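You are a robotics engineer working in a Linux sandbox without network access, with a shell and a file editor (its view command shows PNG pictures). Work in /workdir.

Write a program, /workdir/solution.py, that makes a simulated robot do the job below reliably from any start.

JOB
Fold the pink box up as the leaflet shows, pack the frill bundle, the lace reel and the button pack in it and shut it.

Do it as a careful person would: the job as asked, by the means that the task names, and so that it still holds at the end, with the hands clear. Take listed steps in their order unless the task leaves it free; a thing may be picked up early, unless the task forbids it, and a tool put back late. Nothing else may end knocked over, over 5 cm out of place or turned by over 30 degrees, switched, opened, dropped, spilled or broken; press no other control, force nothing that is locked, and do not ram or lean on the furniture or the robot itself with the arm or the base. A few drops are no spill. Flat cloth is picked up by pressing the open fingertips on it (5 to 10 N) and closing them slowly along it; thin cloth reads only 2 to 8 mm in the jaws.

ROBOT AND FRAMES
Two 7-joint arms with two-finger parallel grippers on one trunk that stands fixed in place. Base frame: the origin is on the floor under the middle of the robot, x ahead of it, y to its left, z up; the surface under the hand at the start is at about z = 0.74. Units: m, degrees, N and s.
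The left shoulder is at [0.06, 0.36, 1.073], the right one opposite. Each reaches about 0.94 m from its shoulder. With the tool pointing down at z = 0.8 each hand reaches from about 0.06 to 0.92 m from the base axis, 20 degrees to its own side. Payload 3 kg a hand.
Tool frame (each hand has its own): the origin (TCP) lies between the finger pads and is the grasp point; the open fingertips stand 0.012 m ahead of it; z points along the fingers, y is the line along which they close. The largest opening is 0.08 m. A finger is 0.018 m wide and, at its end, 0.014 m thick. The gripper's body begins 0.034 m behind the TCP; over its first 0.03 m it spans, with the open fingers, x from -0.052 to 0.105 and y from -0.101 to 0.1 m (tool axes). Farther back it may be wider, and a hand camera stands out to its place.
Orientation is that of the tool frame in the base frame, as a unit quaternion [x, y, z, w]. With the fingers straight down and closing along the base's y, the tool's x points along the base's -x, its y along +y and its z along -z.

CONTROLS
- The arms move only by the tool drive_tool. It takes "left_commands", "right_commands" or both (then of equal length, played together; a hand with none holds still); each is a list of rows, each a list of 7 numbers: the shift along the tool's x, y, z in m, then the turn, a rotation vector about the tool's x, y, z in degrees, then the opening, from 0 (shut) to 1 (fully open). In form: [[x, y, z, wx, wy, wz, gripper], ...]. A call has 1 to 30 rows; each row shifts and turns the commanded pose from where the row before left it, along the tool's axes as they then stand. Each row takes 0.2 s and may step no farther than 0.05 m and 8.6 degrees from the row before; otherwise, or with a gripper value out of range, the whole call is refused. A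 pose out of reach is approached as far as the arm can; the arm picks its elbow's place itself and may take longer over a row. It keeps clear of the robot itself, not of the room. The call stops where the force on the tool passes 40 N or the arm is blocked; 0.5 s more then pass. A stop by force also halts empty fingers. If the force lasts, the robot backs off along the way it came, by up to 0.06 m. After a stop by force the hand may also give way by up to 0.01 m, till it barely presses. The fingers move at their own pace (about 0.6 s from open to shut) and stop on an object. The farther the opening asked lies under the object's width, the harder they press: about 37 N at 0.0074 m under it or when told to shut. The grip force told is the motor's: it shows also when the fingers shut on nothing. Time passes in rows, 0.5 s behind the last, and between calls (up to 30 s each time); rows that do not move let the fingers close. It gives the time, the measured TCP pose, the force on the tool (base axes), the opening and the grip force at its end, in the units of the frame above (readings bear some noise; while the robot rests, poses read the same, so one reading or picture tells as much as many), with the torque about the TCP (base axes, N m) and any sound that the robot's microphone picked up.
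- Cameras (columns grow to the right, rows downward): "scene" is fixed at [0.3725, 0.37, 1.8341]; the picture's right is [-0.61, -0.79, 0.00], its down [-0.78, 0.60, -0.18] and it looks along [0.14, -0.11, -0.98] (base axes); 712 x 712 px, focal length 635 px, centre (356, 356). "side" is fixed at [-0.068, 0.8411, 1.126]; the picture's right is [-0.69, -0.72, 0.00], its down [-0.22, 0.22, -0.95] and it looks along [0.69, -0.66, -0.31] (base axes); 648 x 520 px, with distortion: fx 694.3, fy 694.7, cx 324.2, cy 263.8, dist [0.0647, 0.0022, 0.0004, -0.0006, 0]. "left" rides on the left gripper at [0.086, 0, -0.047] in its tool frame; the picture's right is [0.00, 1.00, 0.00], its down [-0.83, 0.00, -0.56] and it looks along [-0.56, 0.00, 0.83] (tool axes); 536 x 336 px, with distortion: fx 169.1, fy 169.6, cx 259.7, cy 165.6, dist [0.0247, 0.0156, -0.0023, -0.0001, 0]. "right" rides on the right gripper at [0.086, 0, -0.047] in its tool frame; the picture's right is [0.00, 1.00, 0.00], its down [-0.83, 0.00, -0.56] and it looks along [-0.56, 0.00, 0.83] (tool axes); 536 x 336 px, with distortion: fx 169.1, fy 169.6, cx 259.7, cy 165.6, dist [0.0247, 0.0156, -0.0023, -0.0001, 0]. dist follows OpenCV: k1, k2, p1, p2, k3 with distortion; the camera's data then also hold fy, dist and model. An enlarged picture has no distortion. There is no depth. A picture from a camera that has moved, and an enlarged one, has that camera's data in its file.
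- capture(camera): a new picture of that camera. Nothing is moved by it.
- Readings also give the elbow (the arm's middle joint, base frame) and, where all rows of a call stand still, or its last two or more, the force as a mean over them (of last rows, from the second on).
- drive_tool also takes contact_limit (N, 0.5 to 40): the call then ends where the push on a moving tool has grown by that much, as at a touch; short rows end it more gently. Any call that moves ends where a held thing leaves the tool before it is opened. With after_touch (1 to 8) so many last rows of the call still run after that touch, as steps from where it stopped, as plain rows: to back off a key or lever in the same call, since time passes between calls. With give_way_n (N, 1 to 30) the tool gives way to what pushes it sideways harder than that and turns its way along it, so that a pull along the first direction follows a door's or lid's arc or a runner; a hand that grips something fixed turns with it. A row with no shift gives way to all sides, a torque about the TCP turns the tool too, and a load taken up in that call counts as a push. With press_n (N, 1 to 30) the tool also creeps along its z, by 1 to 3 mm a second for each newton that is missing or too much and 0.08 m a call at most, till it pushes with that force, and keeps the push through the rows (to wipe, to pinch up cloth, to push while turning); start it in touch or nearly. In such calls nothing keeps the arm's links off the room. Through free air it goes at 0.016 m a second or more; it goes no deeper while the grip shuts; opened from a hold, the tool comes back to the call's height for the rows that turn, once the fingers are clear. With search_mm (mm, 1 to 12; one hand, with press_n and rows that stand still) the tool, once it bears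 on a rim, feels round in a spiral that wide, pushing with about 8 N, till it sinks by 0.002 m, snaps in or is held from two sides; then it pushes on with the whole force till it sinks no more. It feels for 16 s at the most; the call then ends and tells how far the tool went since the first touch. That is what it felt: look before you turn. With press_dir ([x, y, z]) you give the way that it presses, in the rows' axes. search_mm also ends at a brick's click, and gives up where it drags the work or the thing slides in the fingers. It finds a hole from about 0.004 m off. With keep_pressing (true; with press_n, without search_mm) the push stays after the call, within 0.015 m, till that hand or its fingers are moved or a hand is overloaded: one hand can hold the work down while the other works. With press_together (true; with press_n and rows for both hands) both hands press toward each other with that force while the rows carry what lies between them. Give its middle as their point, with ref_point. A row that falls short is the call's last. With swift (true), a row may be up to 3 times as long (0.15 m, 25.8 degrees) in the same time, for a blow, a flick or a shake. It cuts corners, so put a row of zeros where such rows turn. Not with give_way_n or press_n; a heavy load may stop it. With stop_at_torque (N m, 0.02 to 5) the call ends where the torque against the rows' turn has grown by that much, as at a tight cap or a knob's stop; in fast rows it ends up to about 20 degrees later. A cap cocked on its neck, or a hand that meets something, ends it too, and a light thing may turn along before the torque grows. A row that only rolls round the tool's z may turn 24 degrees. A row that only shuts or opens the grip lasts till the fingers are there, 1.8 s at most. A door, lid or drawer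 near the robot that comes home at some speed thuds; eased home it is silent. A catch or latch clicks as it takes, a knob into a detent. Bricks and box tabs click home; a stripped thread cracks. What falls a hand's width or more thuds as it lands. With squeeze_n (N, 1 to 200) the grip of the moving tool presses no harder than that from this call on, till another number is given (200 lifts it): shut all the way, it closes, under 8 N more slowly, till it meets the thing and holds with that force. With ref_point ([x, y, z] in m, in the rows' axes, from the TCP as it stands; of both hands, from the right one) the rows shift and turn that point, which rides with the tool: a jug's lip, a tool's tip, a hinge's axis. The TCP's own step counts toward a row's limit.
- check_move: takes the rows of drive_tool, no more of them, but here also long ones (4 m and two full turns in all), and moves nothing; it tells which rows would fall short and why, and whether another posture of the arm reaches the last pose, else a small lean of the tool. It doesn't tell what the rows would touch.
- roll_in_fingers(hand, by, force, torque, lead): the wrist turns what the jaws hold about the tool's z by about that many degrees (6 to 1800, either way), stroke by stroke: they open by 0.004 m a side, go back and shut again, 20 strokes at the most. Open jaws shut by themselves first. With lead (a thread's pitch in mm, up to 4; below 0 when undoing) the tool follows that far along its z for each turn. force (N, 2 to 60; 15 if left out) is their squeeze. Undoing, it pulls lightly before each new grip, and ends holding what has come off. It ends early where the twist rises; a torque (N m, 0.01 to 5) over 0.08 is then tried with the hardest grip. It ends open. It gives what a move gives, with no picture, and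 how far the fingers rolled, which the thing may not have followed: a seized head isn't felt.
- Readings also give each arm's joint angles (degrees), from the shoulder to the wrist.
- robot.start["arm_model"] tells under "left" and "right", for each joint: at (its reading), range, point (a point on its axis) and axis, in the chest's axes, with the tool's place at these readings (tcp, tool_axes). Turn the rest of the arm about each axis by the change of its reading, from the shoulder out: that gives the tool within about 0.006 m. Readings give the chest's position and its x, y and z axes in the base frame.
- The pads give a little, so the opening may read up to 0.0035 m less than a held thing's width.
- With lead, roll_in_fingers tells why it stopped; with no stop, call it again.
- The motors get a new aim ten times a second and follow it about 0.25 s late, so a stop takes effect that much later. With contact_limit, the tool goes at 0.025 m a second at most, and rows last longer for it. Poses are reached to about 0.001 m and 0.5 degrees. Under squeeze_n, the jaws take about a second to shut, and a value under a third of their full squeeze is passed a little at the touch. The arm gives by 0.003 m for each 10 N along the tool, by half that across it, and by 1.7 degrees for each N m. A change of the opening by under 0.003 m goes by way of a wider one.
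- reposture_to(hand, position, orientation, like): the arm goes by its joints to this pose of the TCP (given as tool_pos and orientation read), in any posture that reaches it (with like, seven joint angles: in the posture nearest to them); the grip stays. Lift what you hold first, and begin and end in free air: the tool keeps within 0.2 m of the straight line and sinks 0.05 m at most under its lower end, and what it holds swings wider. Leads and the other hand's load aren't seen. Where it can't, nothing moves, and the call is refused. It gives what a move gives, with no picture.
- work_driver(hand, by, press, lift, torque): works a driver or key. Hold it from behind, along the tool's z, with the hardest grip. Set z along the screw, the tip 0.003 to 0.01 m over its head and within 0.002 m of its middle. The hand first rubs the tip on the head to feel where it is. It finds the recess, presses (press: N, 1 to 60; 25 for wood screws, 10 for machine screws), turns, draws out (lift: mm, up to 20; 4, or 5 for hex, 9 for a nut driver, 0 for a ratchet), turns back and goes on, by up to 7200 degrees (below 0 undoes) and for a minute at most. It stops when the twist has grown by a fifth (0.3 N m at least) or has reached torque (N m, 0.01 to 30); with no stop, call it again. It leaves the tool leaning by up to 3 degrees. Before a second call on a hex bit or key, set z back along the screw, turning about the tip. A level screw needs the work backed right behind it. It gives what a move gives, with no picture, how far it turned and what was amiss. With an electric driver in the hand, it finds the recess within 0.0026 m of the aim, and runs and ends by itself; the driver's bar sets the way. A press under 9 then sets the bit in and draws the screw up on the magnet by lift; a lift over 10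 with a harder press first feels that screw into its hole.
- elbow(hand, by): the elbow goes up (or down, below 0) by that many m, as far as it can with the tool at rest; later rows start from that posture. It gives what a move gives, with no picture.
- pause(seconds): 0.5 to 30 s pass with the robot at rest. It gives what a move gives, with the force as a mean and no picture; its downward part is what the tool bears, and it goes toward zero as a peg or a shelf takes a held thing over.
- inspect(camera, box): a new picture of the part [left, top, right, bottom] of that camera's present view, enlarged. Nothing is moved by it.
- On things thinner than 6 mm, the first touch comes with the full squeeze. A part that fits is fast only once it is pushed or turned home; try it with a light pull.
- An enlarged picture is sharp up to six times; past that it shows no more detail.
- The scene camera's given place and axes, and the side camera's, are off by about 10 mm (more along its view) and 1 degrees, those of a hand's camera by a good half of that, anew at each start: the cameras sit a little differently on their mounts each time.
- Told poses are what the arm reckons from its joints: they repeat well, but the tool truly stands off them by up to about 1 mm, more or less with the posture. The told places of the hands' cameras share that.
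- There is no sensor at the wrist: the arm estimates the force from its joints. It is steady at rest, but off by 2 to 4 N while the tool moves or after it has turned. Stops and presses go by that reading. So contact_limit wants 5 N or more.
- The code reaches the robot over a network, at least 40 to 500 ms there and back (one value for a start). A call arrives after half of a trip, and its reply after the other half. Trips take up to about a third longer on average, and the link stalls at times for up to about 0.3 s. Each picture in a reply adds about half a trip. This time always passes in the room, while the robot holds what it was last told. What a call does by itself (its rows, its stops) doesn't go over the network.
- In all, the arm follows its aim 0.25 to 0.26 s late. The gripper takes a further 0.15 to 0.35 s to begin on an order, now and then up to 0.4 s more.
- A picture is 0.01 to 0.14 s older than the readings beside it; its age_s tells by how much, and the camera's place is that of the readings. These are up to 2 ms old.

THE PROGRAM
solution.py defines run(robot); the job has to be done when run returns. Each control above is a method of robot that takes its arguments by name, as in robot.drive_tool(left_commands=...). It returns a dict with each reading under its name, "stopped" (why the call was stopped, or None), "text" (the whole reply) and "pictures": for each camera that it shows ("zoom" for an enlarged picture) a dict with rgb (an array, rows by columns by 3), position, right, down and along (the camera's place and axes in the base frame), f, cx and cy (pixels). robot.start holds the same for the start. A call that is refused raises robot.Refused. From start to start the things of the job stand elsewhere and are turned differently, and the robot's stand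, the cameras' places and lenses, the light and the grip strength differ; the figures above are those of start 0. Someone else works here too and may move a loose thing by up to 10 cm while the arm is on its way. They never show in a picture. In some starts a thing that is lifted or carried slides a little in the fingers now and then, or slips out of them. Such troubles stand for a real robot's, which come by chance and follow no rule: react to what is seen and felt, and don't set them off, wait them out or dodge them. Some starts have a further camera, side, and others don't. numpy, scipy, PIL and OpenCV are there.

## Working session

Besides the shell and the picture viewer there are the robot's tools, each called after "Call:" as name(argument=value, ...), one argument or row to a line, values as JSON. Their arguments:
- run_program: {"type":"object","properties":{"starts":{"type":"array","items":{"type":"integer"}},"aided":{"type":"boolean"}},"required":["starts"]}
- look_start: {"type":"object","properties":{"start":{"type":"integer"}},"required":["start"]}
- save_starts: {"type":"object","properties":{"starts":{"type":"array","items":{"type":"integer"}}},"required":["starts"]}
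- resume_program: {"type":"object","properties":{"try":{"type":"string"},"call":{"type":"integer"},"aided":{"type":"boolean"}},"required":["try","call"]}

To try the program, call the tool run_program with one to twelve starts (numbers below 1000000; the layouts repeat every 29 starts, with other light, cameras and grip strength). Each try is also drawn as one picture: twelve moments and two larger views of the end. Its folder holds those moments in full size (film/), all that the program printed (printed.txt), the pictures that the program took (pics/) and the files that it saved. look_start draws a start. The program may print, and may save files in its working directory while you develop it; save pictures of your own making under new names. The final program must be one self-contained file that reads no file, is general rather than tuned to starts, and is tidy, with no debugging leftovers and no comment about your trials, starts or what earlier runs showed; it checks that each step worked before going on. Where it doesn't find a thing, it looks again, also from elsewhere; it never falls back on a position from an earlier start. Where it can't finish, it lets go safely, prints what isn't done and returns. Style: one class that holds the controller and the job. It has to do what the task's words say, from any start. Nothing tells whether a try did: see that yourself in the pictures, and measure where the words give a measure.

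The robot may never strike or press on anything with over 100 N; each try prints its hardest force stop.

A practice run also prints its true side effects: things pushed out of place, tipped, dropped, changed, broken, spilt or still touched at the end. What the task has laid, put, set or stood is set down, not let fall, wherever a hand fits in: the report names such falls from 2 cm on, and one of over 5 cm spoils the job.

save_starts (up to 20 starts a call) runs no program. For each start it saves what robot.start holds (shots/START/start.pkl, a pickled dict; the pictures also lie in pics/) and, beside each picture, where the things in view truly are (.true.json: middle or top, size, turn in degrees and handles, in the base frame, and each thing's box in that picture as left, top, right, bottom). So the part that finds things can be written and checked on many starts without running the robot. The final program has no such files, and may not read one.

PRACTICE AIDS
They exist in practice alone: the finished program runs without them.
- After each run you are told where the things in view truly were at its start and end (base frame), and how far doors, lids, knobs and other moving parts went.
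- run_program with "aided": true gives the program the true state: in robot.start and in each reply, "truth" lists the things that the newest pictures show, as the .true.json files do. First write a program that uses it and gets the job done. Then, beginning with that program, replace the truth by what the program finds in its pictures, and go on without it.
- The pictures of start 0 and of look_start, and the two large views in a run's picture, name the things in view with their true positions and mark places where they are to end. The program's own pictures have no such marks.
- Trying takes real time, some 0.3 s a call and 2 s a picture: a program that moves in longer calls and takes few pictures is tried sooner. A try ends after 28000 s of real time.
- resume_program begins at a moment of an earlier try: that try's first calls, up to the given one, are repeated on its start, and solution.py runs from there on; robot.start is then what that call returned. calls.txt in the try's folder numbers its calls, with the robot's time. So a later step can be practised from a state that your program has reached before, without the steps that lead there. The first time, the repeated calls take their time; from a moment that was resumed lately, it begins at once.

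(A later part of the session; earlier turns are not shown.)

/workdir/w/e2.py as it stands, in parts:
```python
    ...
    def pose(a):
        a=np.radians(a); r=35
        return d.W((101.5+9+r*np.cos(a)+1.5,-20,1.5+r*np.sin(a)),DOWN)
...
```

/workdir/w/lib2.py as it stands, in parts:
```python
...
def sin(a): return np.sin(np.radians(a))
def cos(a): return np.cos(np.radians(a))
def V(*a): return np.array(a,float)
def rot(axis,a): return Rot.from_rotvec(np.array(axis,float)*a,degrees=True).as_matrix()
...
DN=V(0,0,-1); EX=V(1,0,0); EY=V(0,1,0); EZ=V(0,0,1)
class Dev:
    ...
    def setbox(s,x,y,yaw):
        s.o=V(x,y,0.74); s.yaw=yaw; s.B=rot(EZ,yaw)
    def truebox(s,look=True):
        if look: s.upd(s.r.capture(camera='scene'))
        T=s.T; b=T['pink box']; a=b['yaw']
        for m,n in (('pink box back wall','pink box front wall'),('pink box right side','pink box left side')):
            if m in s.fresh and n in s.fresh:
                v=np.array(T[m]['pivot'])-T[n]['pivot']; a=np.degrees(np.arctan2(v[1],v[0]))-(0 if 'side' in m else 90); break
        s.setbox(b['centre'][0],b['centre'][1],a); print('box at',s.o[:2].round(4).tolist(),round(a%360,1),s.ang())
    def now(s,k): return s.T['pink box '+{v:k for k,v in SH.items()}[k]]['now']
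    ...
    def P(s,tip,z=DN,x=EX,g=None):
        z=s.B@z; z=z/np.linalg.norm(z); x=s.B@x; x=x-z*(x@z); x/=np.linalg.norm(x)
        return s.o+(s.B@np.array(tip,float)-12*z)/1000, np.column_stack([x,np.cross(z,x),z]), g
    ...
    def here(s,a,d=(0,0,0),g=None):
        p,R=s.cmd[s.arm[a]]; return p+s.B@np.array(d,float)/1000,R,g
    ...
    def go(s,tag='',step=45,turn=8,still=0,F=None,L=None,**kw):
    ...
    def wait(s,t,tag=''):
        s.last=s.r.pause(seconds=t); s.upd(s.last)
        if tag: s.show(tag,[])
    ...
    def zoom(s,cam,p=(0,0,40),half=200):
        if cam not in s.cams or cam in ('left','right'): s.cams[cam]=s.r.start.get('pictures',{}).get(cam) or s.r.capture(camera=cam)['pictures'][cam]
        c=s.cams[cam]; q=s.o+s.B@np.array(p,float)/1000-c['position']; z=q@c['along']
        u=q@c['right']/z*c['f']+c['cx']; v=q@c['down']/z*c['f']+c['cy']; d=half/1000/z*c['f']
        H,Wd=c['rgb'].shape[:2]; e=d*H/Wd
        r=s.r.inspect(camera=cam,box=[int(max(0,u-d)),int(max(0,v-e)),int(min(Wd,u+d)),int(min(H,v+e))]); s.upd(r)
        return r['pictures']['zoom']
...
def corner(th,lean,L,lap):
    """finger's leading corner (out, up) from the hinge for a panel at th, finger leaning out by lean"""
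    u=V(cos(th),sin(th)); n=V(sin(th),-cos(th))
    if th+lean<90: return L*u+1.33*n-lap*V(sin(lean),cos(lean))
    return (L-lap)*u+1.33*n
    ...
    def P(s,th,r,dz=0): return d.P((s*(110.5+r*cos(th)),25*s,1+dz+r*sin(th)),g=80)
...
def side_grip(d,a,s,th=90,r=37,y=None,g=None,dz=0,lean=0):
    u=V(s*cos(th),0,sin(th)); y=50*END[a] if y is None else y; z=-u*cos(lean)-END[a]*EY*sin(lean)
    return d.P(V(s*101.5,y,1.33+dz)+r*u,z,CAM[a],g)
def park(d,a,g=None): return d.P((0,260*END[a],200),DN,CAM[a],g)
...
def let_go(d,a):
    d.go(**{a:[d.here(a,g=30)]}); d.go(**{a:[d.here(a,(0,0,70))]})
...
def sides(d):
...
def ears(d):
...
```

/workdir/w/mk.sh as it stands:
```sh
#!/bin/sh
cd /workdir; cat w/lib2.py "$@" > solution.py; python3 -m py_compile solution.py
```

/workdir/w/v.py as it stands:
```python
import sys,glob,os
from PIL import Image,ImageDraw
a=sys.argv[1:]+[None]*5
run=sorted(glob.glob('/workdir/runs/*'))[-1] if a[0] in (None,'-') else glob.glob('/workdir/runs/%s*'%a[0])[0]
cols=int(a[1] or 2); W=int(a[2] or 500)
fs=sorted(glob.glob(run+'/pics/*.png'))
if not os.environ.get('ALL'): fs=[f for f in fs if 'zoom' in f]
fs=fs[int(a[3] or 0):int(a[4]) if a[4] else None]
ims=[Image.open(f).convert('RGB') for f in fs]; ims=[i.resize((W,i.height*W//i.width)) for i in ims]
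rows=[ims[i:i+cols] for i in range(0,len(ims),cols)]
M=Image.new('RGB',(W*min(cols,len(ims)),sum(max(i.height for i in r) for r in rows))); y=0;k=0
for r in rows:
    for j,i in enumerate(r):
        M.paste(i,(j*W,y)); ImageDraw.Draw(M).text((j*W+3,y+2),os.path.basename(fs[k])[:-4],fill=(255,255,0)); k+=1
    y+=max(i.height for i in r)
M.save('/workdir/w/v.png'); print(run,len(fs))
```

View /workdir/w/v.png

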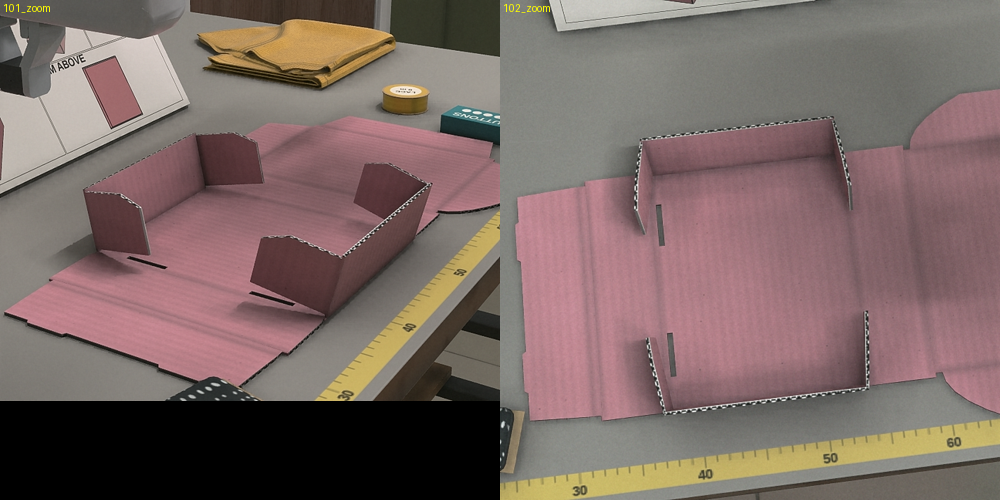

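```bash
cd /workdir
cat > w/front.py <<'E'
def pitched(d,pose,p,pivot):
    Q=d.B@rot(EX,p)@d.B.T; c=d.o+d.B@np.array(pivot,float)/1000
    return c+Q@(pose[0]-c),Q@pose[1],pose[2]
def front(d,look=lambda:0):
    d.truebox()
    d.go(L=[side_grip(d,'L',1,90,110,45,44,lean=12),side_grip(d,'L',1,82,70,45,lean=12)])
    d.go(L=[side_grip(d,'L',1,82,36,45,lean=12)],step=15); d.go(L=[d.here('L',g=0)])
    hold=side_grip(d,'L',1,90,36,45,lean=12); piv=(0,81.5,0); X=-20; G=36
    def A(c,lean,g=G):
        c=c-(14+g/2)*V(cos(lean),sin(lean))
        return d.P((X,c[0],c[1]),V(0,sin(lean),-cos(lean)),EX,g)
    def lift(th,out=0,dz=0):
        lean=np.interp(th,[0,60,100],[30,25,15]); c=corner(th,lean,109.7,15)
        return A(V(-81.5-c[0]-out,1.33+c[1]+dz),lean)
    d.go(L=[hold]); d.go('pitch',L=[pitched(d,hold,-14,piv)],turn=3)
    d.go(F=[pitched(d,lift(0,20,80),-14,piv),pitched(d,lift(0,20),-14,piv)],step=30)
    d.go('under',F=[pitched(d,lift(0),-14,piv)],step=8); look()
    ks=np.linspace(0,1,9)[1:]
    d.go('level',L=[pitched(d,hold,-14*(1-k),piv) for k in ks],F=[pitched(d,lift(42*k),-14*(1-k),piv) for k in ks])
    d.go('up',F=[lift(t) for t in np.linspace(42,96,10)]); look()
    def roll(psi,r):
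        u=lambda a:V(-cos(a),sin(a))
        c=V(-81.5,54.33)+6.8*u(90+(psi-90)/2)+r*u(psi)+1.33*V(-sin(psi),-cos(psi))
        return A(c,np.interp(psi,[100,170],[15,0]))
    d.go('roll',F=[roll(p,r) for p,r in zip(np.linspace(105,175,8),np.linspace(35,27,8))],step=8); look()
    J=lambda g,z:d.P((X,-84+g/2,z),DN,EX,g)
    d.go('over',F=[d.P((X,-72,57),DN,EX,G),d.P((X,-72,46),DN,EX,G)],step=4)
    d.go('down',F=[J(G,40),J(G,25)],step=4); look()
    d.go('pinch',F=[J(g,25) for g in (31,26,21,17,13)],still=3)
    d.go('pinch',F=[d.P((X,-78.1,25),DN,EX,5)],still=4); look()
    d.go(F=[d.here('F',g=30)]); d.go('off',F=[d.here('F',(0,0,80))])
    let_go(d,'L'); d.go(F=[park(d,'F')],L=[park(d,'L')]); d.truebox(); look()
E
cat > w/e11.py <<'E'
def run(robot):
    d=Dev(robot)
    front(d,lambda:d.zoom('side',(0,-70,50),140))
E
w/mk.sh w/front.py w/e11.py
```

```text
(no output)
```

Call:
resume_program(
  try="020_start12",
  call=78,
  aided=true,
)

```text
start 12: the program ran to its end; ended at 233 s after 28 calls; force stops 1, the hardest at 40 N; side effects: none; picture: runs/021_start12/film.png
truly, at the start (base frame, m): pink box middle [0.527, 0.117, 0.741], turned -179.0 degrees; frill bundle middle [0.369, 0.333, 0.75], turned -104.0 degrees; pink box inside top [0.527, 0.115, 0.743], turned -179.0 degrees; lace reel middle [0.513, -0.315, 0.75], turned 19.0 degrees; button pack middle [0.411, -0.267, 0.75], turned -13.0 degrees; pink box lid flap middle [0.533, -0.193, 0.741], turned to 0.0 degrees (shut 90.0, open 0.0); pink box inner wall middle [0.524, 0.284, 0.741], turned to -0.0 degrees (shut 90.0, open 0.0); pink box wall top middle [0.524, 0.255, 0.741], turned to -0.0 degrees (shut 90.0, open 0.0); pink box front wall middle [0.525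, 0.225, 0.741], turned to -0.0 degrees (shut 90.0, open 0.0); pink box lid middle [0.531, -0.094, 0.741], turned to 0.0 degrees (shut 90.0, open 0.0); pink box left lid wing middle [0.649, -0.095, 0.741], turned to 0.0 degrees (shut 90.0, open 0.0); pink box right front ear middle [0.397, 0.222, 0.741], turned to -0.0 degrees (shut 90.0, open 0.0); pink box left front ear middle [0.653, 0.227, 0.741], turned to -0.0 degrees (shut 90.0, open 0.0); pink box right lid wing middle [0.414, -0.1, 0.741], turned to 0.0 degrees (shut 90.0, open 0.0); pink box back wall middle [0.529, 0.009, 0.741], turned to -0.0 degrees (shut 90.0, open 0.0); pink box left back ear middle [0.657, 0.012, 0.741], turned to 0.0 degrees (shut 90.0, open 0.0)
truly, at the end (base frame, m): pink box middle [0.47, 0.083, 0.741], turned 180.0 degrees; frill bundle middle [0.369, 0.333, 0.75], turned -104.0 degrees; pink box inside top [0.47, 0.081, 0.743], turned 180.0 degrees; lace reel middle [0.513, -0.315, 0.75], turned 19.0 degrees; button pack middle [0.408, -0.274, 0.75], turned -5.0 degrees; pink box lid middle [0.469, -0.128, 0.741], turned to -0.0 degrees (shut 90.0, open 0.0); pink box lid flap middle [0.468, -0.227, 0.742], turned to 0.0 degrees (shut 90.0, open 0.0); pink box wall top middle [0.471, 0.197, 0.786], turned to 53.4 degrees (shut 90.0, open 0.0); pink box inner wall middle [0.471, 0.173, 0.802], turned to 46.6 degrees (shut 90.0, open 0.0); pink box left lid wing middle [0.586, -0.133, 0.742], turned to 1.2 degrees (shut 90.0, open 0.0); pink box right lid wing middle [0.351, -0.131, 0.742], turned to 0.5 degrees (shut 90.0, open 0.0); pink box front wall middle [0.471, 0.181, 0.762], turned to 51.1 degrees (shut 90.0, open 0.0); pink box back wall middle [0.469, -0.025,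 0.741], turned to 0.0 degrees (shut 90.0, open 0.0); pink box right front ear middle [0.391, 0.166, 0.774], turned to 82.5 degrees (shut 90.0, open 0.0); pink box left front ear middle [0.549, 0.165, 0.773], turned to 82.0 degrees (shut 90.0, open 0.0); pink box left back ear middle [0.548, 0.001, 0.773], turned to 83.5 degrees (shut 90.0, open 0.0)
truly, parts that move: pink box lid flap turns from 90 (shut) to 0 (open) degrees: 0 at the start, 0 to 0 on the way, 0 at the end; pink box inner wall turns from 90 (shut) to 0 (open) degrees: -0 at the start, -0 to 79.6 on the way, 46.6 at the end; pink box wall top turns from 90 (shut) to 0 (open) degrees: -0 at the start, -0 to 98.1 on the way, 53.4 at the end; pink box front wall turns from 90 (shut) to 0 (open) degrees: -0 at the start, -0 to 90.7 on the way, 51.1 at the end; pink box lid turns from 90 (shut) to 0 (open) degrees: 0 at the start, 0 to 0.7 on the way, -0 at the end; pink box left lid wing turns from 90 (shut) to 0 (open) degrees: 0 at the start, 0 to 1.4 on the way, 1.2 at the end; pink box right front ear turns from 90 (shut) to 0 (open) degrees: -0 at the start, -0.1 to 142.6 on the way, 82.5 at the end; pink box left front ear turns from 90 (shut) to 0 (open) degrees: -0 at the start, -0.1 to 141.6 on the way, 82 at the end
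box at [0.47, 0.083] 179.6 Rfe=82 Rbe=84 Lbe=84 Lw=1 |0,0,1 y0 t0
pitch: r(102,55,46) F(-2,4,2) g2.6 Rs=90 Ls=78 Rfe=82 Rbe=84 Lbe=84 bw=13 |-0,2,21 y0 t13 
under: l(-21,-211,43) F(0,-6,0) g35.6 Rs=90 Rfe=82 Lfe=82 Rbe=84 Lbe=84 bw=12 |-0,4,20 y-1 t13 
level: l(-21,-186,47) F(-1,-5,-1) g35.6 r(102,47,38) e(0,2,1) F(-2,11,3) g2.6 Rs=90 Rfe=84 Lfe=82 Rbe=84 Lbe=84 fw=30 wt=12 iw=11 |-0,2,2 y-1 t0 
up: l(-19,-104,86) F(0,-3,-0) g35.6 Rs=90 Ls=76 Rfe=90 Lfe=91 Rbe=84 Lbe=84 fw=90 wt=7 iw=6 |-0,1,2 y-1 t0 
roll: l(-21,-80,66) e(-1,2,3) F(1,0,7) g36.1 Rs=90 Ls=81 Rfe=90 Lfe=100 Rbe=84 Lbe=84 fw=87 wt=60 iw=19 |-0,1,2 y-1 t0 
over: l(-20,-71,50) e(0,1,4) F(1,-2,9) g35.9 Rs=90 Ls=91 Rfe=97 Lfe=100 Rbe=84 Lbe=84 fw=91 wt=89 iw=18 |-0,2,2 y-1 t0 
down: l(-20,-65,27) e(0,1,2) F(-1,0,4) g36.7 Rs=90 Ls=90 Rfe=90 Lfe=91 Rbe=84 Lbe=84 fw=90 wt=98 iw=37 |0,0,2 y-1 t0 
pinch: l(-20,-75,27) e(0,2,2) F(1,4,5) g17.9 Rs=90 Ls=89 Rfe=90 Lfe=90 Rbe=84 Lbe=84 fw=89 wt=91 iw=72 |0,-1,1 y0 t0 
pinch: l(-20,-75,27) e(0,2,2) F(1,3,6) g16.6 Rs=90 Ls=89 Rfe=90 Lfe=90 Rbe=84 Lbe=84 fw=90 wt=85 iw=79 |0,-1,2 y0 t0 
off: l(-20,-78,104) F(0,0,-1) g29.4 Rs=90 Ls=78 Rfe=87 Lfe=82 Rbe=84 Lbe=84 fw=51 wt=53 iw=47 |0,0,2 y0 t0 
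box at [0.47, 0.083] 179.7 Rfe=82 Lfe=82 Lbe=84 fw=51 wt=53 iw=47 Lw=1 |0,0,1 y0 t0
```

```bash
cd /workdir; python3 w/v.py - 3 420; grep -n -i "stop" runs/021_start12/calls.txt | head
```

```text
/workdir/runs/021_start12 6
```

View /workdir/w/v.png

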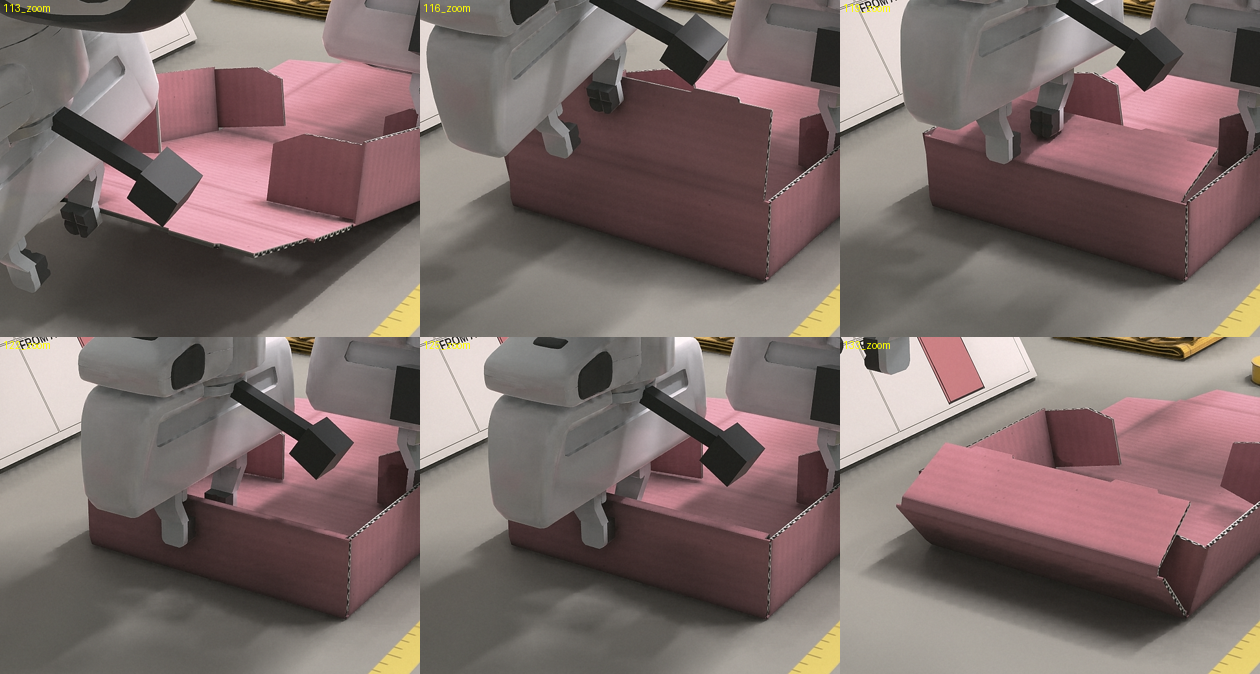

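```bash
cd /workdir; sed -n '88,106p' runs/021_start12/calls.txt | tr '\n' ';'; cat > w/e12.py <<'E'
def run(robot):
    d=Dev(robot); d.setbox(0.47,0.083,179.6); X=-20; d.g['left']=36; d.g['right']=0
    d.zoom('scene',(0,-60,30),130)
    def ff(): print('  ff',d.last['left_finger_force'])
    def J(g,z,lean=0,cmd=None):
        c=V(-83,z)+g/2*V(cos(lean),sin(lean))
        return d.P((X,c[0],c[1]),V(0,sin(lean),-cos(lean)),EX,g if cmd is None else cmd)
    d.go('low',F=[J(g,z) for g,z in ((32,22),(28,18),(24,14))],still=3); ff()
    d.go('shut',F=[J(20,14,0,0)],still=4); ff()
    for lean,g in ((5,17),(10,14),(15,12)):
        d.go('lean',F=[J(g,14,lean,0)],still=2,turn=3)
    d.zoom('side',(0,-70,50),140)
    d.go('back',F=[J(10,14,0,0)],still=2,turn=4)
    d.go(F=[d.here('F',g=30)]); d.go('off',F=[d.here('F',(0,0,80))])
    d.zoom('side',(0,-70,50),140)
E
w/mk.sh w/e12.py
```

```text
88 202.9 s inspect;89 205.6 s drive_tool;90 208.5 s drive_tool;91 208.8 s inspect;92 211.5 s drive_tool;93 211.9 s inspect;94 214.1 s drive_tool;95 216.4 s drive_tool;96 216.8 s inspect;97 219.9 s drive_tool;98 221.9 s drive_tool;99 222.3 s inspect;100 224.8 s drive_tool;101 226.1 s drive_tool;102 227.7 s drive_tool;103 228.9 s drive_tool;104 232.2 s drive_tool;105 232.6 s capture;106 233.1 s inspect;
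```

Call:
resume_program(
  try="021_start12",
  call=95,
  aided=true,
)

```text
start 12: the program ran to its end; ended at 233 s after 13 calls; force stops 0; side effects: box right side is still touched; picture: runs/022_start12/film.png
truly, at the start (base frame, m): pink box middle [0.527, 0.117, 0.741], turned -179.0 degrees; frill bundle middle [0.369, 0.333, 0.75], turned -104.0 degrees; pink box inside top [0.527, 0.115, 0.743], turned -179.0 degrees; lace reel middle [0.513, -0.315, 0.75], turned 19.0 degrees; button pack middle [0.411, -0.267, 0.75], turned -13.0 degrees; pink box lid flap middle [0.533, -0.193, 0.741], turned to 0.0 degrees (shut 90.0, open 0.0); pink box inner wall middle [0.524, 0.284, 0.741], turned to -0.0 degrees (shut 90.0, open 0.0); pink box wall top middle [0.524, 0.255, 0.741], turned to -0.0 degrees (shut 90.0, open 0.0); pink box front wall middle [0.525, 0.225, 0.741], turned to -0.0 degrees (shut 90.0, open 0.0); pink box lid middle [0.531, -0.094, 0.741], turned to 0.0 degrees (shut 90.0, open 0.0); pink box left lid wing middle [0.649, -0.095, 0.741], turned to 0.0 degrees (shut 90.0, open 0.0); pink box right front ear middle [0.397, 0.222, 0.741], turned to -0.0 degrees (shut 90.0, open 0.0); pink box left front ear middle [0.653, 0.227, 0.741], turned to -0.0 degrees (shut 90.0, open 0.0); pink box right lid wing middle [0.414, -0.1, 0.741], turned to 0.0 degrees (shut 90.0, open 0.0); pink box back wall middle [0.529, 0.009, 0.741], turned to -0.0 degrees (shut 90.0, open 0.0); pink box left back ear middle [0.657, 0.012, 0.741], turned to 0.0 degrees (shut 90.0, open 0.0)
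truly, at the end (base frame, m): pink box middle [0.47, 0.083, 0.742], turned 180.0 degrees; frill bundle middle [0.369, 0.333, 0.75], turned -104.0 degrees; pink box inside top [0.47, 0.081, 0.743], turned 180.0 degrees; button pack middle [0.408, -0.274, 0.75], turned -5.0 degrees; pink box right back ear middle [0.397, 0.002, 0.769], turned to 83.4 degrees (shut 90.0, open 0.0); pink box wall top middle [0.471, 0.161, 0.795], turned to 80.4 degrees (shut 90.0, open 0.0); pink box right side middle [0.369, 0.084, 0.768], turned to 89.9 degrees (shut 90.0, open 0.0); pink box inner wall middle [0.471, 0.158, 0.77], turned to 98.7 degrees (shut 90.0, open 0.0); pink box front wall middle [0.471, 0.165, 0.768], turned to 89.5 degrees (shut 90.0, open 0.0); pink box left front ear middle [0.543, 0.161, 0.769], turned to 89.6 degrees (shut 90.0, open 0.0); pink box right front ear middle [0.399, 0.162, 0.768], turned to 89.6 degrees (shut 90.0, open 0.0); pink box back wall middle [0.469, -0.026, 0.742], turned to -0.4 degrees (shut 90.0, open 0.0); pink box left side middle [0.572, 0.082, 0.768], turned to 88.8 degrees (shut 90.0, open 0.0); pink box right lid wing middle [0.351, -0.131, 0.742], turned to 0.4 degrees (shut 90.0, open 0.0); pink box left back ear middle [0.542, 0.001, 0.769], turned to 83.4 degrees (shut 90.0, open 0.0); pink box lid middle [0.469, -0.129, 0.742], turned to 0.1 degrees (shut 90.0, open 0.0)
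truly, parts that move: pink box lid flap turns from 90 (shut) to 0 (open) degrees: 0 at the start, 0 to 0 on the way, 0 at the end; pink box inner wall turns from 90 (shut) to 0 (open) degrees: -0 at the start, -0 to 112.9 on the way, 98.7 at the end; pink box wall top turns from 90 (shut) to 0 (open) degrees: -0 at the start, -0 to 98.1 on the way, 80.4 at the end; pink box front wall turns from 90 (shut) to 0 (open) degrees: -0 at the start, -0 to 90.7 on the way, 89.5 at the end; pink box lid turns from 90 (shut) to 0 (open) degrees: 0 at the start, -0.3 to 0.7 on the way, 0.1 at the end; pink box left lid wing turns from 90 (shut) to 0 (open) degrees: 0 at the start, 0 to 1.3 on the way, 1.3 at the end; pink box right front ear turns from 90 (shut) to 0 (open) degrees: -0 at the start, -0 to 96.8 on the way, 89.6 at the end; pink box left front ear turns from 90 (shut) to 0 (open) degrees: -0 at the start, -0 to 100 on the way, 89.6 at the end
low: l(-19,-72,13) F(1,3,2) g25.7 Rs=90 Ls=90 Rfe=90 Lfe=90 Rbe=84 Lbe=84 fw=90 wt=97 iw=61 |1,-1,1 y0 t0 
  ff 8.2
shut: l(-20,-76,14) e(0,-3,0) F(0,-4,8) g8.8 Rs=90 Ls=88 Rfe=90 Lfe=90 Rbe=83 Lbe=83 fw=90 wt=71 iw=109 |1,2,1 y-1 t0 
  ff 43.1
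lean: l(-20,-77,14) e(0,-2,-0) F(-2,2,4) g9.1 Rs=90 Ls=88 Rfe=90 Lfe=90 Rbe=83 Lbe=83 fw=90 wt=70 iw=110 bw=-1 |-0,1,2 y0 t1 
lean: l(-19,-78,14) F(0,3,1) g10.7 Rs=90 Ls=88 Rfe=90 Lfe=90 Rbe=83 Lbe=83 fw=90 wt=68 iw=112 bw=-1 |0,0,3 y0 t1 
lean: l(-19,-78,14) F(1,4,0) g12.2 Rs=90 Ls=88 Rfe=90 Lfe=90 Rbe=83 Lbe=83 fw=90 wt=67 iw=113 bw=-1 |0,-1,3 y0 t1 
   !! heard: click, click
back: l(-20,-79,13) F(1,-2,7) g9.1 Rs=90 Ls=89 Rfe=90 Lfe=90 Rbe=83 Lbe=83 fw=90 wt=81 iw=99 |0,0,2 y0 t0 
off: l(-19,-79,91) e(1,-1,-3) F(0,-1,-1) g30.2 Rs=90 Ls=89 Rfe=90 Lfe=90 Rbe=83 Lbe=83 fw=90 wt=80 iw=99 |0,0,2 y0 t0
```

```bash
cd /workdir
python3 - <<'E'
import json,glob
for i in range(29):
    t=json.load(open(f'shots/{i}/pics/000_scene.true.json')); t=t['things'] if isinstance(t,dict) else t
    T={x['name']:x for x in t}
    print(i,[T[k]['foot_top_z'][0] for k in T if 'foot_top_z' in T[k]][:1],end='; ')
s=open('w/front.py').read()
s=s[:s.index("    d.go('down'")]+'''    d.go('down',F=[J(G,40),J(G,25)],step=4)
    def K(g,z,lean=0,cmd=None):
        c=V(-83,z)+g/2*V(cos(lean),sin(lean))
        return d.P((X,c[0],c[1]),V(0,sin(lean),-cos(lean)),EX,g if cmd is None else cmd)
    d.go('low',F=[K(g,z) for g,z in ((32,22),(28,18),(24,14))],still=3)
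    d.go('shut',F=[K(14,14,0,0)],still=4)
    d.go('rock',F=[K(12,14,10,0)],turn=4); d.go('rock',F=[K(10,14,-8,0),K(10,14,0,0)],turn=4)
'''
open('w/front.py','w').write(s)
E
cat > w/lid.py <<'E'
def wall_grip(d,z=14,g=None,dy=0,X=-20): return d.P((X,-78.1+dy,z),DN,EX,g)
def flap(d,look):
    def P(th,r,dz=0,lean=0): return d.P((0,287.7+9*cos(lean)+r*cos(th),1+dz+r*sin(th)-9*sin(lean)),V(0,-sin(lean),-cos(lean)),EY,80)
    d.go(L=[P(0,51,100),P(0,51,10)]); d.go(L=[P(0,51)],step=3)
    d.go('sq',L=[P(0,39)],F=[wall_grip(d,dy=5.5)],step=1.5)
    ths=list(range(8,101,8))+[102]
    d.go('flap',L=[P(t,np.interp(t,[0,64,90],[39,39,33]),lean=np.interp(t,[60,102],[0,15])) for t in ths],F=[wall_grip(d,dy=np.interp(t,[40,80],[5.5,0])) for t in ths]); look()
    d.wait(5)
    d.go('rel',L=[P(80,38,0,15),P(50,48,0,15),P(40,60,0,10),P(40,60,100)],step=20)
def wings(d,look):
    def P(s,th,r,dz=0): return d.P((s*(106.2+r*cos(th)),226,1+dz+r*sin(th)),g=36)
    def both(seq,tag='',**kw): return d.go(tag,F=[P(-1,*q) for q in seq],L=[P(1,*q) for q in seq],**kw)
    both([(0,50,130)]); both([(0,50,10)]); both([(0,50)],step=3); both([(0,38.3)],'sq',step=1.5)
    both([(a,38.3-max(0,a-64)/8) for a in range(8,81,8)],'arc'); look(); d.wait(4)
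    both([(65,40),(50,46),(35,54),(35,60,110)],'rel',step=20)
    d.go(L=[d.P((100,350,200),DN,EY,0)],F=[d.P((-50,100,150),DN,-EY,80)]); d.truebox()
    d.go(F=[d.P((0,145,70),DN,-EY),d.P((0,145,8),DN,-EY)],step=25); d.go('press',F=[d.P((0,145,-3.5),DN,-EY)],step=1.5)
    for s in (1,-1):
        def Q(th,out=0,dz=0):
            c=corner(th,0,43.6,10); return d.P((s*(97.2+c[0]+14+out),250,1.33+c[1]+dz),DN-EY*sin(8),EY,0)
        d.go(L=[Q(38,8,90),Q(38,8)],step=30)
        d.go('swept',L=[Q(t) for t in np.linspace(38,150,12)],step=10); d.wait(8)
        d.go('back',L=[Q(t) for t in np.linspace(135,70,5)]+[Q(70,0,80)],step=25)
    look(); d.go(F=[d.here('F',(0,0,120))])
E
cat > w/e13.py <<'E'
def run(robot):
    d=Dev(robot); d.setbox(0.47,0.083,179.6); d.g['left']=0; d.g['right']=0; X=-20
    d.zoom('scene',(0,50,30),260)
    def K(g,z,lean=0,cmd=None):
        c=V(-83,z)+g/2*V(cos(lean),sin(lean))
        return d.P((X,c[0],c[1]),V(0,sin(lean),-cos(lean)),EX,g if cmd is None else cmd)
    d.go('rock',F=[K(12,14,10,0)],turn=4); d.go('rock',F=[K(10,14,-8,0)],turn=4);d.go('rock',F=[K(10,14,0,0)],turn=4)
    let_go(d,'L'); d.go(L=[park(d,'L')])
    d.setbox(0.47,0.18,180); d.go('carry',F=[d.here('F',(0,0,2)),wall_grip(d,16),wall_grip(d)],step=15); d.truebox()
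    look=lambda:d.zoom('side',(0,200,50),170)
    flap(d,look)
    d.go(F=[d.here('F',g=30)]); d.go(F=[d.here('F',(0,0,120))]); d.truebox()
    wings(d,look)
    d.go(F=[park(d,'F')],L=[d.P((0,450,250),DN,EY)]); d.truebox(); d.zoom('side',(0,100,50),240)
E
w/mk.sh w/lid.py w/e13.py; sed -n '96,100p' runs/022_start12/calls.txt
```

```text
0 [0.74]; 1 [0.74]; 2 [0.74]; 3 [0.74]; 4 [0.74]; 5 [0.74]; 6 [0.74]; 7 [0.74]; 8 [0.74]; 9 [0.74]; 10 [0.74]; 11 [0.74]; 12 [0.74]; 13 [0.74]; 14 [0.74]; 15 [0.74]; 16 [0.74]; 17 [0.74]; 18 [0.74]; 19 [0.74]; 20 [0.74]; 21 [0.74]; 22 [0.74]; 23 [0.74]; 24 [0.74]; 25 [0.74]; 26 [0.74]; 27 [0.74]; 28 [0.74]; 96 216.8 s capture
97 217.3 s inspect
98 219.6 s drive_tool
99 221.5 s drive_tool
100 223.2 s drive_tool
```

Call:
resume_program(
  try="022_start12",
  call=99,
  aided=true,
)

```text
start 12: the program ran to its end; ended at 329 s after 46 calls; force stops 2, the hardest at 40 N; side effects: none; picture: runs/023_start12/film.png
truly, at the start (base frame, m): pink box middle [0.527, 0.117, 0.741], turned -179.0 degrees; frill bundle middle [0.369, 0.333, 0.75], turned -104.0 degrees; pink box inside top [0.527, 0.115, 0.743], turned -179.0 degrees; lace reel middle [0.513, -0.315, 0.75], turned 19.0 degrees; button pack middle [0.411, -0.267, 0.75], turned -13.0 degrees; pink box lid flap middle [0.533, -0.193, 0.741], turned to 0.0 degrees (shut 90.0, open 0.0); pink box inner wall middle [0.524, 0.284, 0.741], turned to -0.0 degrees (shut 90.0, open 0.0); pink box wall top middle [0.524, 0.255, 0.741], turned to -0.0 degrees (shut 90.0, open 0.0); pink box front wall middle [0.525, 0.225, 0.741], turned to -0.0 degrees (shut 90.0, open 0.0); pink box lid middle [0.531, -0.094, 0.741], turned to 0.0 degrees (shut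 90.0, open 0.0); pink box left lid wing middle [0.649, -0.095, 0.741], turned to 0.0 degrees (shut 90.0, open 0.0); pink box right front ear middle [0.397, 0.222, 0.741], turned to -0.0 degrees (shut 90.0, open 0.0); pink box left front ear middle [0.653, 0.227, 0.741], turned to -0.0 degrees (shut 90.0, open 0.0); pink box right lid wing middle [0.414, -0.1, 0.741], turned to 0.0 degrees (shut 90.0, open 0.0); pink box back wall middle [0.529, 0.009, 0.741], turned to -0.0 degrees (shut 90.0, open 0.0); pink box left back ear middle [0.657, 0.012, 0.741], turned to 0.0 degrees (shut 90.0, open 0.0)
truly, at the end (base frame, m): pink box middle [0.463, 0.184, 0.742], turned 180.0 degrees; frill bundle middle [0.369, 0.333, 0.75], turned -104.0 degrees; pink box inside top [0.463, 0.182, 0.743], turned 180.0 degrees; lace reel middle [0.513, -0.315, 0.75], turned 19.0 degrees; button pack middle [0.408, -0.274, 0.75], turned -5.0 degrees; pink box wall top middle [0.463, 0.263, 0.795], turned to 80.1 degrees (shut 90.0, open 0.0); pink box front wall middle [0.463, 0.266, 0.768], turned to 89.6 degrees (shut 90.0, open 0.0); pink box inner wall middle [0.463, 0.259, 0.77], turned to 99.0 degrees (shut 90.0, open 0.0); pink box lid flap middle [0.462, -0.115, 0.761], turned to 59.7 degrees (shut 90.0, open 0.0); pink box left side middle [0.565, 0.184, 0.768], turned to 88.7 degrees (shut 90.0, open 0.0); pink box right side middle [0.361, 0.184, 0.768], turned to 90.4 degrees (shut 90.0, open 0.0); pink scarf middle [0.745, 0.509, 0.758], its own corners [[0.784, 0.484, 0.741], [0.845, 0.59, 0.741], [0.65, 0.602, 0.741], [0.615, 0.441, 0.741]], 37% lying open; pink box lid middle [0.462, -0.027, 0.741], turned to 0.0 degrees (shut 90.0, open 0.0); pink box right lid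 wing middle [0.346, -0.031, 0.749], turned to 21.1 degrees (shut 90.0, open 0.0); pink box left lid wing middle [0.578, -0.031, 0.749], turned to 22.5 degrees (shut 90.0, open 0.0); pink box left back ear middle [0.535, 0.102, 0.769], turned to 83.3 degrees (shut 90.0, open 0.0)
truly, parts that move: pink box lid flap turns from 90 (shut) to 0 (open) degrees: 0 at the start, 0 to 111.8 on the way, 59.7 at the end; pink box inner wall turns from 90 (shut) to 0 (open) degrees: -0 at the start, -0 to 110.5 on the way, 99 at the end; pink box wall top turns from 90 (shut) to 0 (open) degrees: -0 at the start, -0 to 98.1 on the way, 80.1 at the end; pink box front wall turns from 90 (shut) to 0 (open) degrees: -0 at the start, -0 to 90.5 on the way, 89.6 at the end; pink box lid turns from 90 (shut) to 0 (open) degrees: 0 at the start, -0.2 to 0.1 on the way, 0 at the end; pink box left lid wing turns from 90 (shut) to 0 (open) degrees: 0 at the start, 0 to 30.5 on the way, 22.5 at the end; pink box right front ear turns from 90 (shut) to 0 (open) degrees: -0 at the start, -0 to 90 on the way, 89.6 at the end; pink box left front ear turns from 90 (shut) to 0 (open) degrees: -0 at the start, -0 to 91.1 on the way, 89.6 at the end
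ck: l(-20,-76,14) e(0,2,-1) F(-2,1,3) g10.4 Rs=90 Ls=88 Rfe=90 Lfe=90 Rbe=83 Lbe=83 fw=90 wt=70 iw=110 bw=-1 Lw=1 |-0,2,2 y-1 t1 
   !! heard: click, click
rock: l(-20,-77,13) F(-2,-6,7) g10.1 Rs=90 Ls=89 Rfe=90 Lfe=90 Rbe=83 Lbe=83 fw=90 wt=81 iw=100 Lw=1 |1,3,1 y-1 t0 
rock: l(-20,-76,13) F(-2,-2,4) g9.1 Rs=90 Ls=89 Rfe=90 Lfe=90 Rbe=83 Lbe=83 fw=90 wt=80 iw=100 Lw=1 |1,2,2 y-1 t0 
carry: l(-20,-75,13) e(0,3,-1) F(4,-1,9) g9.1 Rs=90 Ls=89 Rfe=90 Lfe=90 Rbe=83 Lbe=83 fw=90 wt=80 iw=100 Lw=1 |-0,3,1 y0 t0 
box at [0.47, 0.177] 180.0 Rs=90 Ls=89 Rfe=90 Lfe=90 Rbe=83 Lbe=83 fw=90 wt=80 iw=100 Lw=1 |0,0,2 y0 t0
sq: l(-20,-77,13) e(0,-5,-1) F(0,-20,5) g9.1 r(-3,343,1) e(-3,7,0) F(-2,28,4) g79.6 Rs=90 Ls=89 Rfe=90 Lfe=90 Rbe=83 Lbe=83 fw=90 wt=80 iw=100 Lw=1 |0,1,1 y0 t0 
flap: l(-19,-77,13) F(1,-4,6) g9.1 r(-3,284,41) e(-3,-5,10) F(0,2,27) g79.6 Rs=90 Ls=89 Rfe=90 Lfe=90 Lbe=83 fw=90 wt=80 iw=100 flap=110 Lw=1 |1,2,1 y1 t0 
rel: r(-3,341,139) e(-3,-2,-0) F(-2,4,1) g79.6 Rs=90 Ls=89 Rfe=90 Lfe=90 Rbe=83 Lbe=83 fw=90 wt=80 iw=100 flap=60 |1,3,2 y0 t0 
box at [0.469, 0.174] 180.3 Rs=90 Ls=89 Rfe=90 Lfe=90 Rbe=83 Lbe=83 fw=90 wt=80 iw=99 flap=60 |0,0,1 y-0 t0
sq: l(-151,227,1) e(-7,1,-0) F(-19,2,-0) g35.9 r(150,224,1) e(5,-2,-0) F(22,4,5) g35.9 Rs=90 Ls=89 Rfe=90 Rbe=83 Lbe=83 flap=60 Lw=1 |1,-1,2 y1 t0 
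arc: l(-132,229,36) F(0,-1,0) g36.1 r(131,224,36) F(0,1,-1) g35.9 Rs=90 Ls=89 Rfe=90 Rbe=83 Lbe=83 flap=60 Rw=21 Lw=30 |4,-3,1 y-2 t0 stopped in row 9 (right hand): the force on the tool passed its limit at 40
rel: l(-155,225,145) F(0,-1,-0) g36.1 r(155,226,145) F(-1,3,0) g35.9 Rs=90 Ls=89 Lfe=90 Rbe=83 Lbe=83 flap=60 Rw=21 Lw=30 |4,-3,1 y-2 t0 
box at [0.465, 0.177] 178.3 Rs=90 Ls=89 Lfe=90 Rbe=83 Lbe=83 wt=80 iw=99 flap=60 Lw=30 |0,0,1 y-0 t0
press: l(-1,145,3) e(-1,0,7) F(2,-2,17) g79.8 Rs=90 Ls=89 Rbe=83 Lbe=83 wt=80 iw=99 flap=60 Rw=21 Lw=30 |-0,1,2 y-0 t0 
swept: r(130,252,33) F(-4,5,0) g0.0 Rs=90 Ls=89 Rbe=83 Lbe=83 wt=80 iw=99 flap=60 Rw=21 Lw=30 |0,-2,2 y4 t0 stopped in row 6 (left hand): the force on the tool passed its limit at 40 
back: r(128,251,112) F(-3,5,-1) g0.0 Rs=90 Ls=89 Rbe=83 Lbe=83 wt=80 iw=99 flap=60 Rw=21 Lw=30 |0,-2,2 y4 t0 
swept: r(-82,250,19) F(-3,5,0) g0.0 Rs=90 Ls=89 Rbe=83 Lbe=83 wt=80 iw=99 flap=60 Rw=21 Lw=22 |3,-7,2 y2 t0 
back: r(-127,250,112) F(-3,5,-1) g0.0 Rs=90 Ls=89 Rbe=83 Lbe=83 wt=80 iw=99 flap=60 Rw=21 Lw=22 |2,-7,2 y2 t0 
box at [0.463, 0.184] 180.0 Rs=90 Ls=89 Rfe=90 Lfe=90 fw=90 wt=80 iw=99 flap=60 Rw=21 |0,0,2 y0 t0
```

```bash
cd /workdir
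python3 - <<'E'
s=open('w/lid.py').read()
s=s.replace("ths=list(range(8,101,8))+[102]","ths=list(range(8,97,8))")
s=s.replace("np.interp(t,[0,64,90],[39,39,33]),lean=np.interp(t,[60,102],[0,15]))","np.interp(t,[0,90],[39.5,40]))")
s=s.replace("P(0,39)]","P(0,39.5)]")
s=s.replace("[P(80,38,0,15),P(50,48,0,15),P(40,60,0,10),P(40,60,100)]","[P(80,41),P(62,44),P(45,52),P(40,60),P(40,60,100)]")
s=s.replace("both([(0,38.3)]","both([(0,39.3)]").replace("38.3-max(0,a-64)/8","39.3+a/80").replace("[(65,40),(50,46)","[(65,42),(50,47)")
s=s.replace("    d.go(F=[d.P((0,145,70)","    if min(d.now('Rw'),d.now('Lw'))<33: return\n    d.go(F=[d.P((0,145,70)")
open('w/lid.py','w').write(s)
E
w/mk.sh w/lid.py w/e13.py
```

```text
(no output)
```

Call:
resume_program(
  try="022_start12",
  call=99,
  aided=true,
)

```text
start 12: the program ran to its end; ended at 329 s after 46 calls; force stops 1, the hardest at 40 N; side effects: none; picture: runs/024_start12/film.png
truly, at the start (base frame, m): pink box middle [0.527, 0.117, 0.741], turned -179.0 degrees; frill bundle middle [0.369, 0.333, 0.75], turned -104.0 degrees; pink box inside top [0.527, 0.115, 0.743], turned -179.0 degrees; lace reel middle [0.513, -0.315, 0.75], turned 19.0 degrees; button pack middle [0.411, -0.267, 0.75], turned -13.0 degrees; pink box lid flap middle [0.533, -0.193, 0.741], turned to 0.0 degrees (shut 90.0, open 0.0); pink box inner wall middle [0.524, 0.284, 0.741], turned to -0.0 degrees (shut 90.0, open 0.0); pink box wall top middle [0.524, 0.255, 0.741], turned to -0.0 degrees (shut 90.0, open 0.0); pink box front wall middle [0.525, 0.225, 0.741], turned to -0.0 degrees (shut 90.0, open 0.0); pink box lid middle [0.531, -0.094, 0.741], turned to 0.0 degrees (shut 90.0, open 0.0);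 pink box left lid wing middle [0.649, -0.095, 0.741], turned to 0.0 degrees (shut 90.0, open 0.0); pink box right front ear middle [0.397, 0.222, 0.741], turned to -0.0 degrees (shut 90.0, open 0.0); pink box left front ear middle [0.653, 0.227, 0.741], turned to -0.0 degrees (shut 90.0, open 0.0); pink box right lid wing middle [0.414, -0.1, 0.741], turned to 0.0 degrees (shut 90.0, open 0.0); pink box back wall middle [0.529, 0.009, 0.741], turned to -0.0 degrees (shut 90.0, open 0.0); pink box left back ear middle [0.657, 0.012, 0.741], turned to 0.0 degrees (shut 90.0, open 0.0)
truly, at the end (base frame, m): pink box middle [0.472, 0.176, 0.742], turned -180.0 degrees; frill bundle middle [0.369, 0.333, 0.75], turned -104.0 degrees; pink box inside top [0.472, 0.175, 0.743], turned -180.0 degrees; lace reel middle [0.513, -0.315, 0.75], turned 19.0 degrees; button pack middle [0.408, -0.274, 0.75], turned -5.0 degrees; pink box wall top middle [0.472, 0.255, 0.795], turned to 80.1 degrees (shut 90.0, open 0.0); pink box front wall middle [0.472, 0.258, 0.768], turned to 89.6 degrees (shut 90.0, open 0.0); pink box inner wall middle [0.472, 0.251, 0.77], turned to 99.0 degrees (shut 90.0, open 0.0); pink box lid flap middle [0.474, -0.133, 0.746], turned to 11.4 degrees (shut 90.0, open 0.0); pink box left side middle [0.574, 0.177, 0.768], turned to 88.7 degrees (shut 90.0, open 0.0); pink box right side middle [0.371, 0.176, 0.768], turned to 90.3 degrees (shut 90.0, open 0.0); pink scarf middle [0.745, 0.509, 0.758], its own corners [[0.784, 0.484, 0.741], [0.845, 0.59, 0.741], [0.65, 0.602, 0.741], [0.615, 0.441, 0.741]], 37% lying open; pink box left lid wing middle [0.571, -0.038, 0.762], turned to 86.7 degrees (shut 90.0, open 0.0); pink box right lid wing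 middle [0.375, -0.039, 0.762], turned to 87.5 degrees (shut 90.0, open 0.0); pink box lid middle [0.473, -0.035, 0.741], turned to 0.0 degrees (shut 90.0, open 0.0); yellow t-shirt middle [0.722, -0.444, 0.748], its own corners (two of the hem, then the upper outer ends) [[0.788, -0.323, 0.742], [0.781, -0.324, 0.756], [0.859, -0.424, 0.749], [0.868, -0.435, 0.75]], the middle of its top edge [0.626, -0.346, 0.763], 32% lying open
truly, parts that move: pink box lid flap turns from 90 (shut) to 0 (open) degrees: 0 at the start, 0 to 11.5 on the way, 11.4 at the end; pink box inner wall turns from 90 (shut) to 0 (open) degrees: -0 at the start, -0 to 110.5 on the way, 99 at the end; pink box wall top turns from 90 (shut) to 0 (open) degrees: -0 at the start, -0 to 98.1 on the way, 80.1 at the end; pink box front wall turns from 90 (shut) to 0 (open) degrees: -0 at the start, -0 to 90.5 on the way, 89.6 at the end; pink box lid turns from 90 (shut) to 0 (open) degrees: 0 at the start, -0.2 to 0.1 on the way, 0 at the end; pink box left lid wing turns from 90 (shut) to 0 (open) degrees: 0 at the start, 0 to 146.1 on the way, 86.7 at the end; pink box right front ear turns from 90 (shut) to 0 (open) degrees: -0 at the start, -0 to 90 on the way, 89.6 at the end; pink box left front ear turns from 90 (shut) to 0 (open) degrees: -0 at the start, -0 to 91.1 on the way, 89.6 at the end
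rock: l(-20,-76,14) e(0,2,-1) F(-2,1,3) g10.4 Rs=90 Ls=88 Rfe=90 Lfe=90 Rbe=83 Lbe=83 fw=90 wt=70 iw=110 bw=-1 Lw=1 |-0,2,2 y-1 t1 
   !! heard: click, click
rock: l(-20,-77,13) F(-2,-6,7) g10.1 Rs=90 Ls=89 Rfe=90 Lfe=90 Rbe=83 Lbe=83 fw=90 wt=81 iw=100 Lw=1 |1,3,1 y-1 t0 
rock: l(-20,-76,13) F(-2,-2,4) g9.1 Rs=90 Ls=89 Rfe=90 Lfe=90 Rbe=83 Lbe=83 fw=90 wt=80 iw=100 Lw=1 |1,2,2 y-1 t0 
carry: l(-20,-75,13) e(1,3,-1) F(2,-1,4) g9.1 Rs=90 Ls=89 Rfe=90 Lfe=90 Rbe=83 Lbe=83 fw=90 wt=80 iw=100 Lw=1 |-0,3,2 y0 t0 
box at [0.47, 0.177] 180.0 Rs=90 Ls=89 Rfe=90 Lfe=90 Rbe=83 Lbe=83 fw=90 wt=80 iw=100 Lw=1 |0,0,2 y0 t0
sq: l(-20,-77,13) e(0,-4,-1) F(1,-20,3) g9.1 r(-3,343,1) e(-3,7,0) F(1,26,4) g79.6 Rs=90 Ls=89 Rfe=90 Lfe=90 Rbe=83 Lbe=83 fw=90 wt=80 iw=100 Lw=1 |0,2,1 y0 t0 
flap: l(-20,-78,13) F(1,-1,-1) g9.1 r(-2,336,23) F(-2,5,1) g79.6 Rs=90 Ls=89 Rfe=90 Lfe=90 Rbe=83 Lbe=83 fw=90 wt=80 iw=100 flap=12 Lw=1 |0,1,2 y0 t0 stopped in row 6 (right hand): the force on the tool passed its limit at 40
rel: r(0,344,139) F(-3,4,0) g79.6 Rs=90 Ls=89 Rfe=90 Lfe=90 Rbe=83 Lbe=83 fw=90 wt=80 iw=100 flap=12 |-1,1,2 y0 t0 
box at [0.471, 0.176] 180.3 Rs=90 Ls=89 Rfe=90 Lfe=90 Rbe=83 Lbe=83 fw=90 wt=80 iw=99 flap=12 |0,0,1 y-0 t0
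sq: l(-151,224,3) e(-6,-2,2) F(-11,0,-1) g35.9 r(150,225,2) e(5,-1,1) F(11,1,-1) g35.9 Rs=90 Ls=89 Rfe=90 Rbe=83 Lbe=83 flap=12 Lw=1 |1,-1,2 y1 t0 
arc: l(-117,225,46) e(-4,-1,5) F(-6,-2,6) g35.9 r(115,226,45) e(1,0,4) F(7,1,8) g35.9 Rs=90 Ls=89 Rfe=90 Rbe=83 Lbe=83 flap=12 Rw=76 Lw=78 |-0,-1,2 y1 t0 
rel: l(-155,226,145) F(2,1,-0) g35.9 r(155,227,147) F(0,2,-0) g35.9 Rs=90 Ls=89 Lfe=90 Rbe=83 Lbe=83 flap=12 Rw=43 Lw=44 |-1,-1,1 y-0 t0 
box at [0.472, 0.177] 180.4 Rs=90 Ls=89 Lfe=90 Rbe=83 Lbe=83 fw=90 wt=80 iw=99 Lw=44 |0,0,1 y-0 t0
press: l(0,144,3) e(0,-1,7) F(4,-3,15) g80.1 Rs=90 Ls=89 Rbe=83 Lbe=83 wt=80 iw=99 flap=12 Rw=43 Lw=44 |0,0,1 y-0 t0 
swept: r(83,251,21) e(0,1,2) F(1,8,3) g0.0 Rs=90 Ls=89 Rbe=83 Lbe=83 wt=80 iw=99 flap=11 Rw=147 Lw=44 |0,1,2 y-0 t0 
back: r(127,251,112) F(-2,5,-1) g0.0 Rs=90 Ls=89 Rbe=83 Lbe=83 wt=80 iw=99 flap=11 Rw=88 Lw=44 |0,1,2 y-0 t0 
swept: r(-83,251,22) e(0,1,2) F(-3,6,6) g0.0 Rs=90 Ls=89 Rbe=83 Lbe=83 wt=80 iw=99 flap=11 Rw=88 Lw=146 |0,1,2 y-0 t0 
back: r(-127,251,112) F(-1,5,-1) g0.0 Rs=90 Ls=89 Rbe=83 Lbe=83 wt=80 iw=99 flap=11 Rw=88 Lw=87 |0,1,2 y-0 t0 
box at [0.472, 0.176] 180.3 Rs=90 Ls=89 Rfe=90 Lfe=90 fw=90 wt=80 iw=99 flap=11 Rw=88 Lw=87 |0,0,2 y-0 t0
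```

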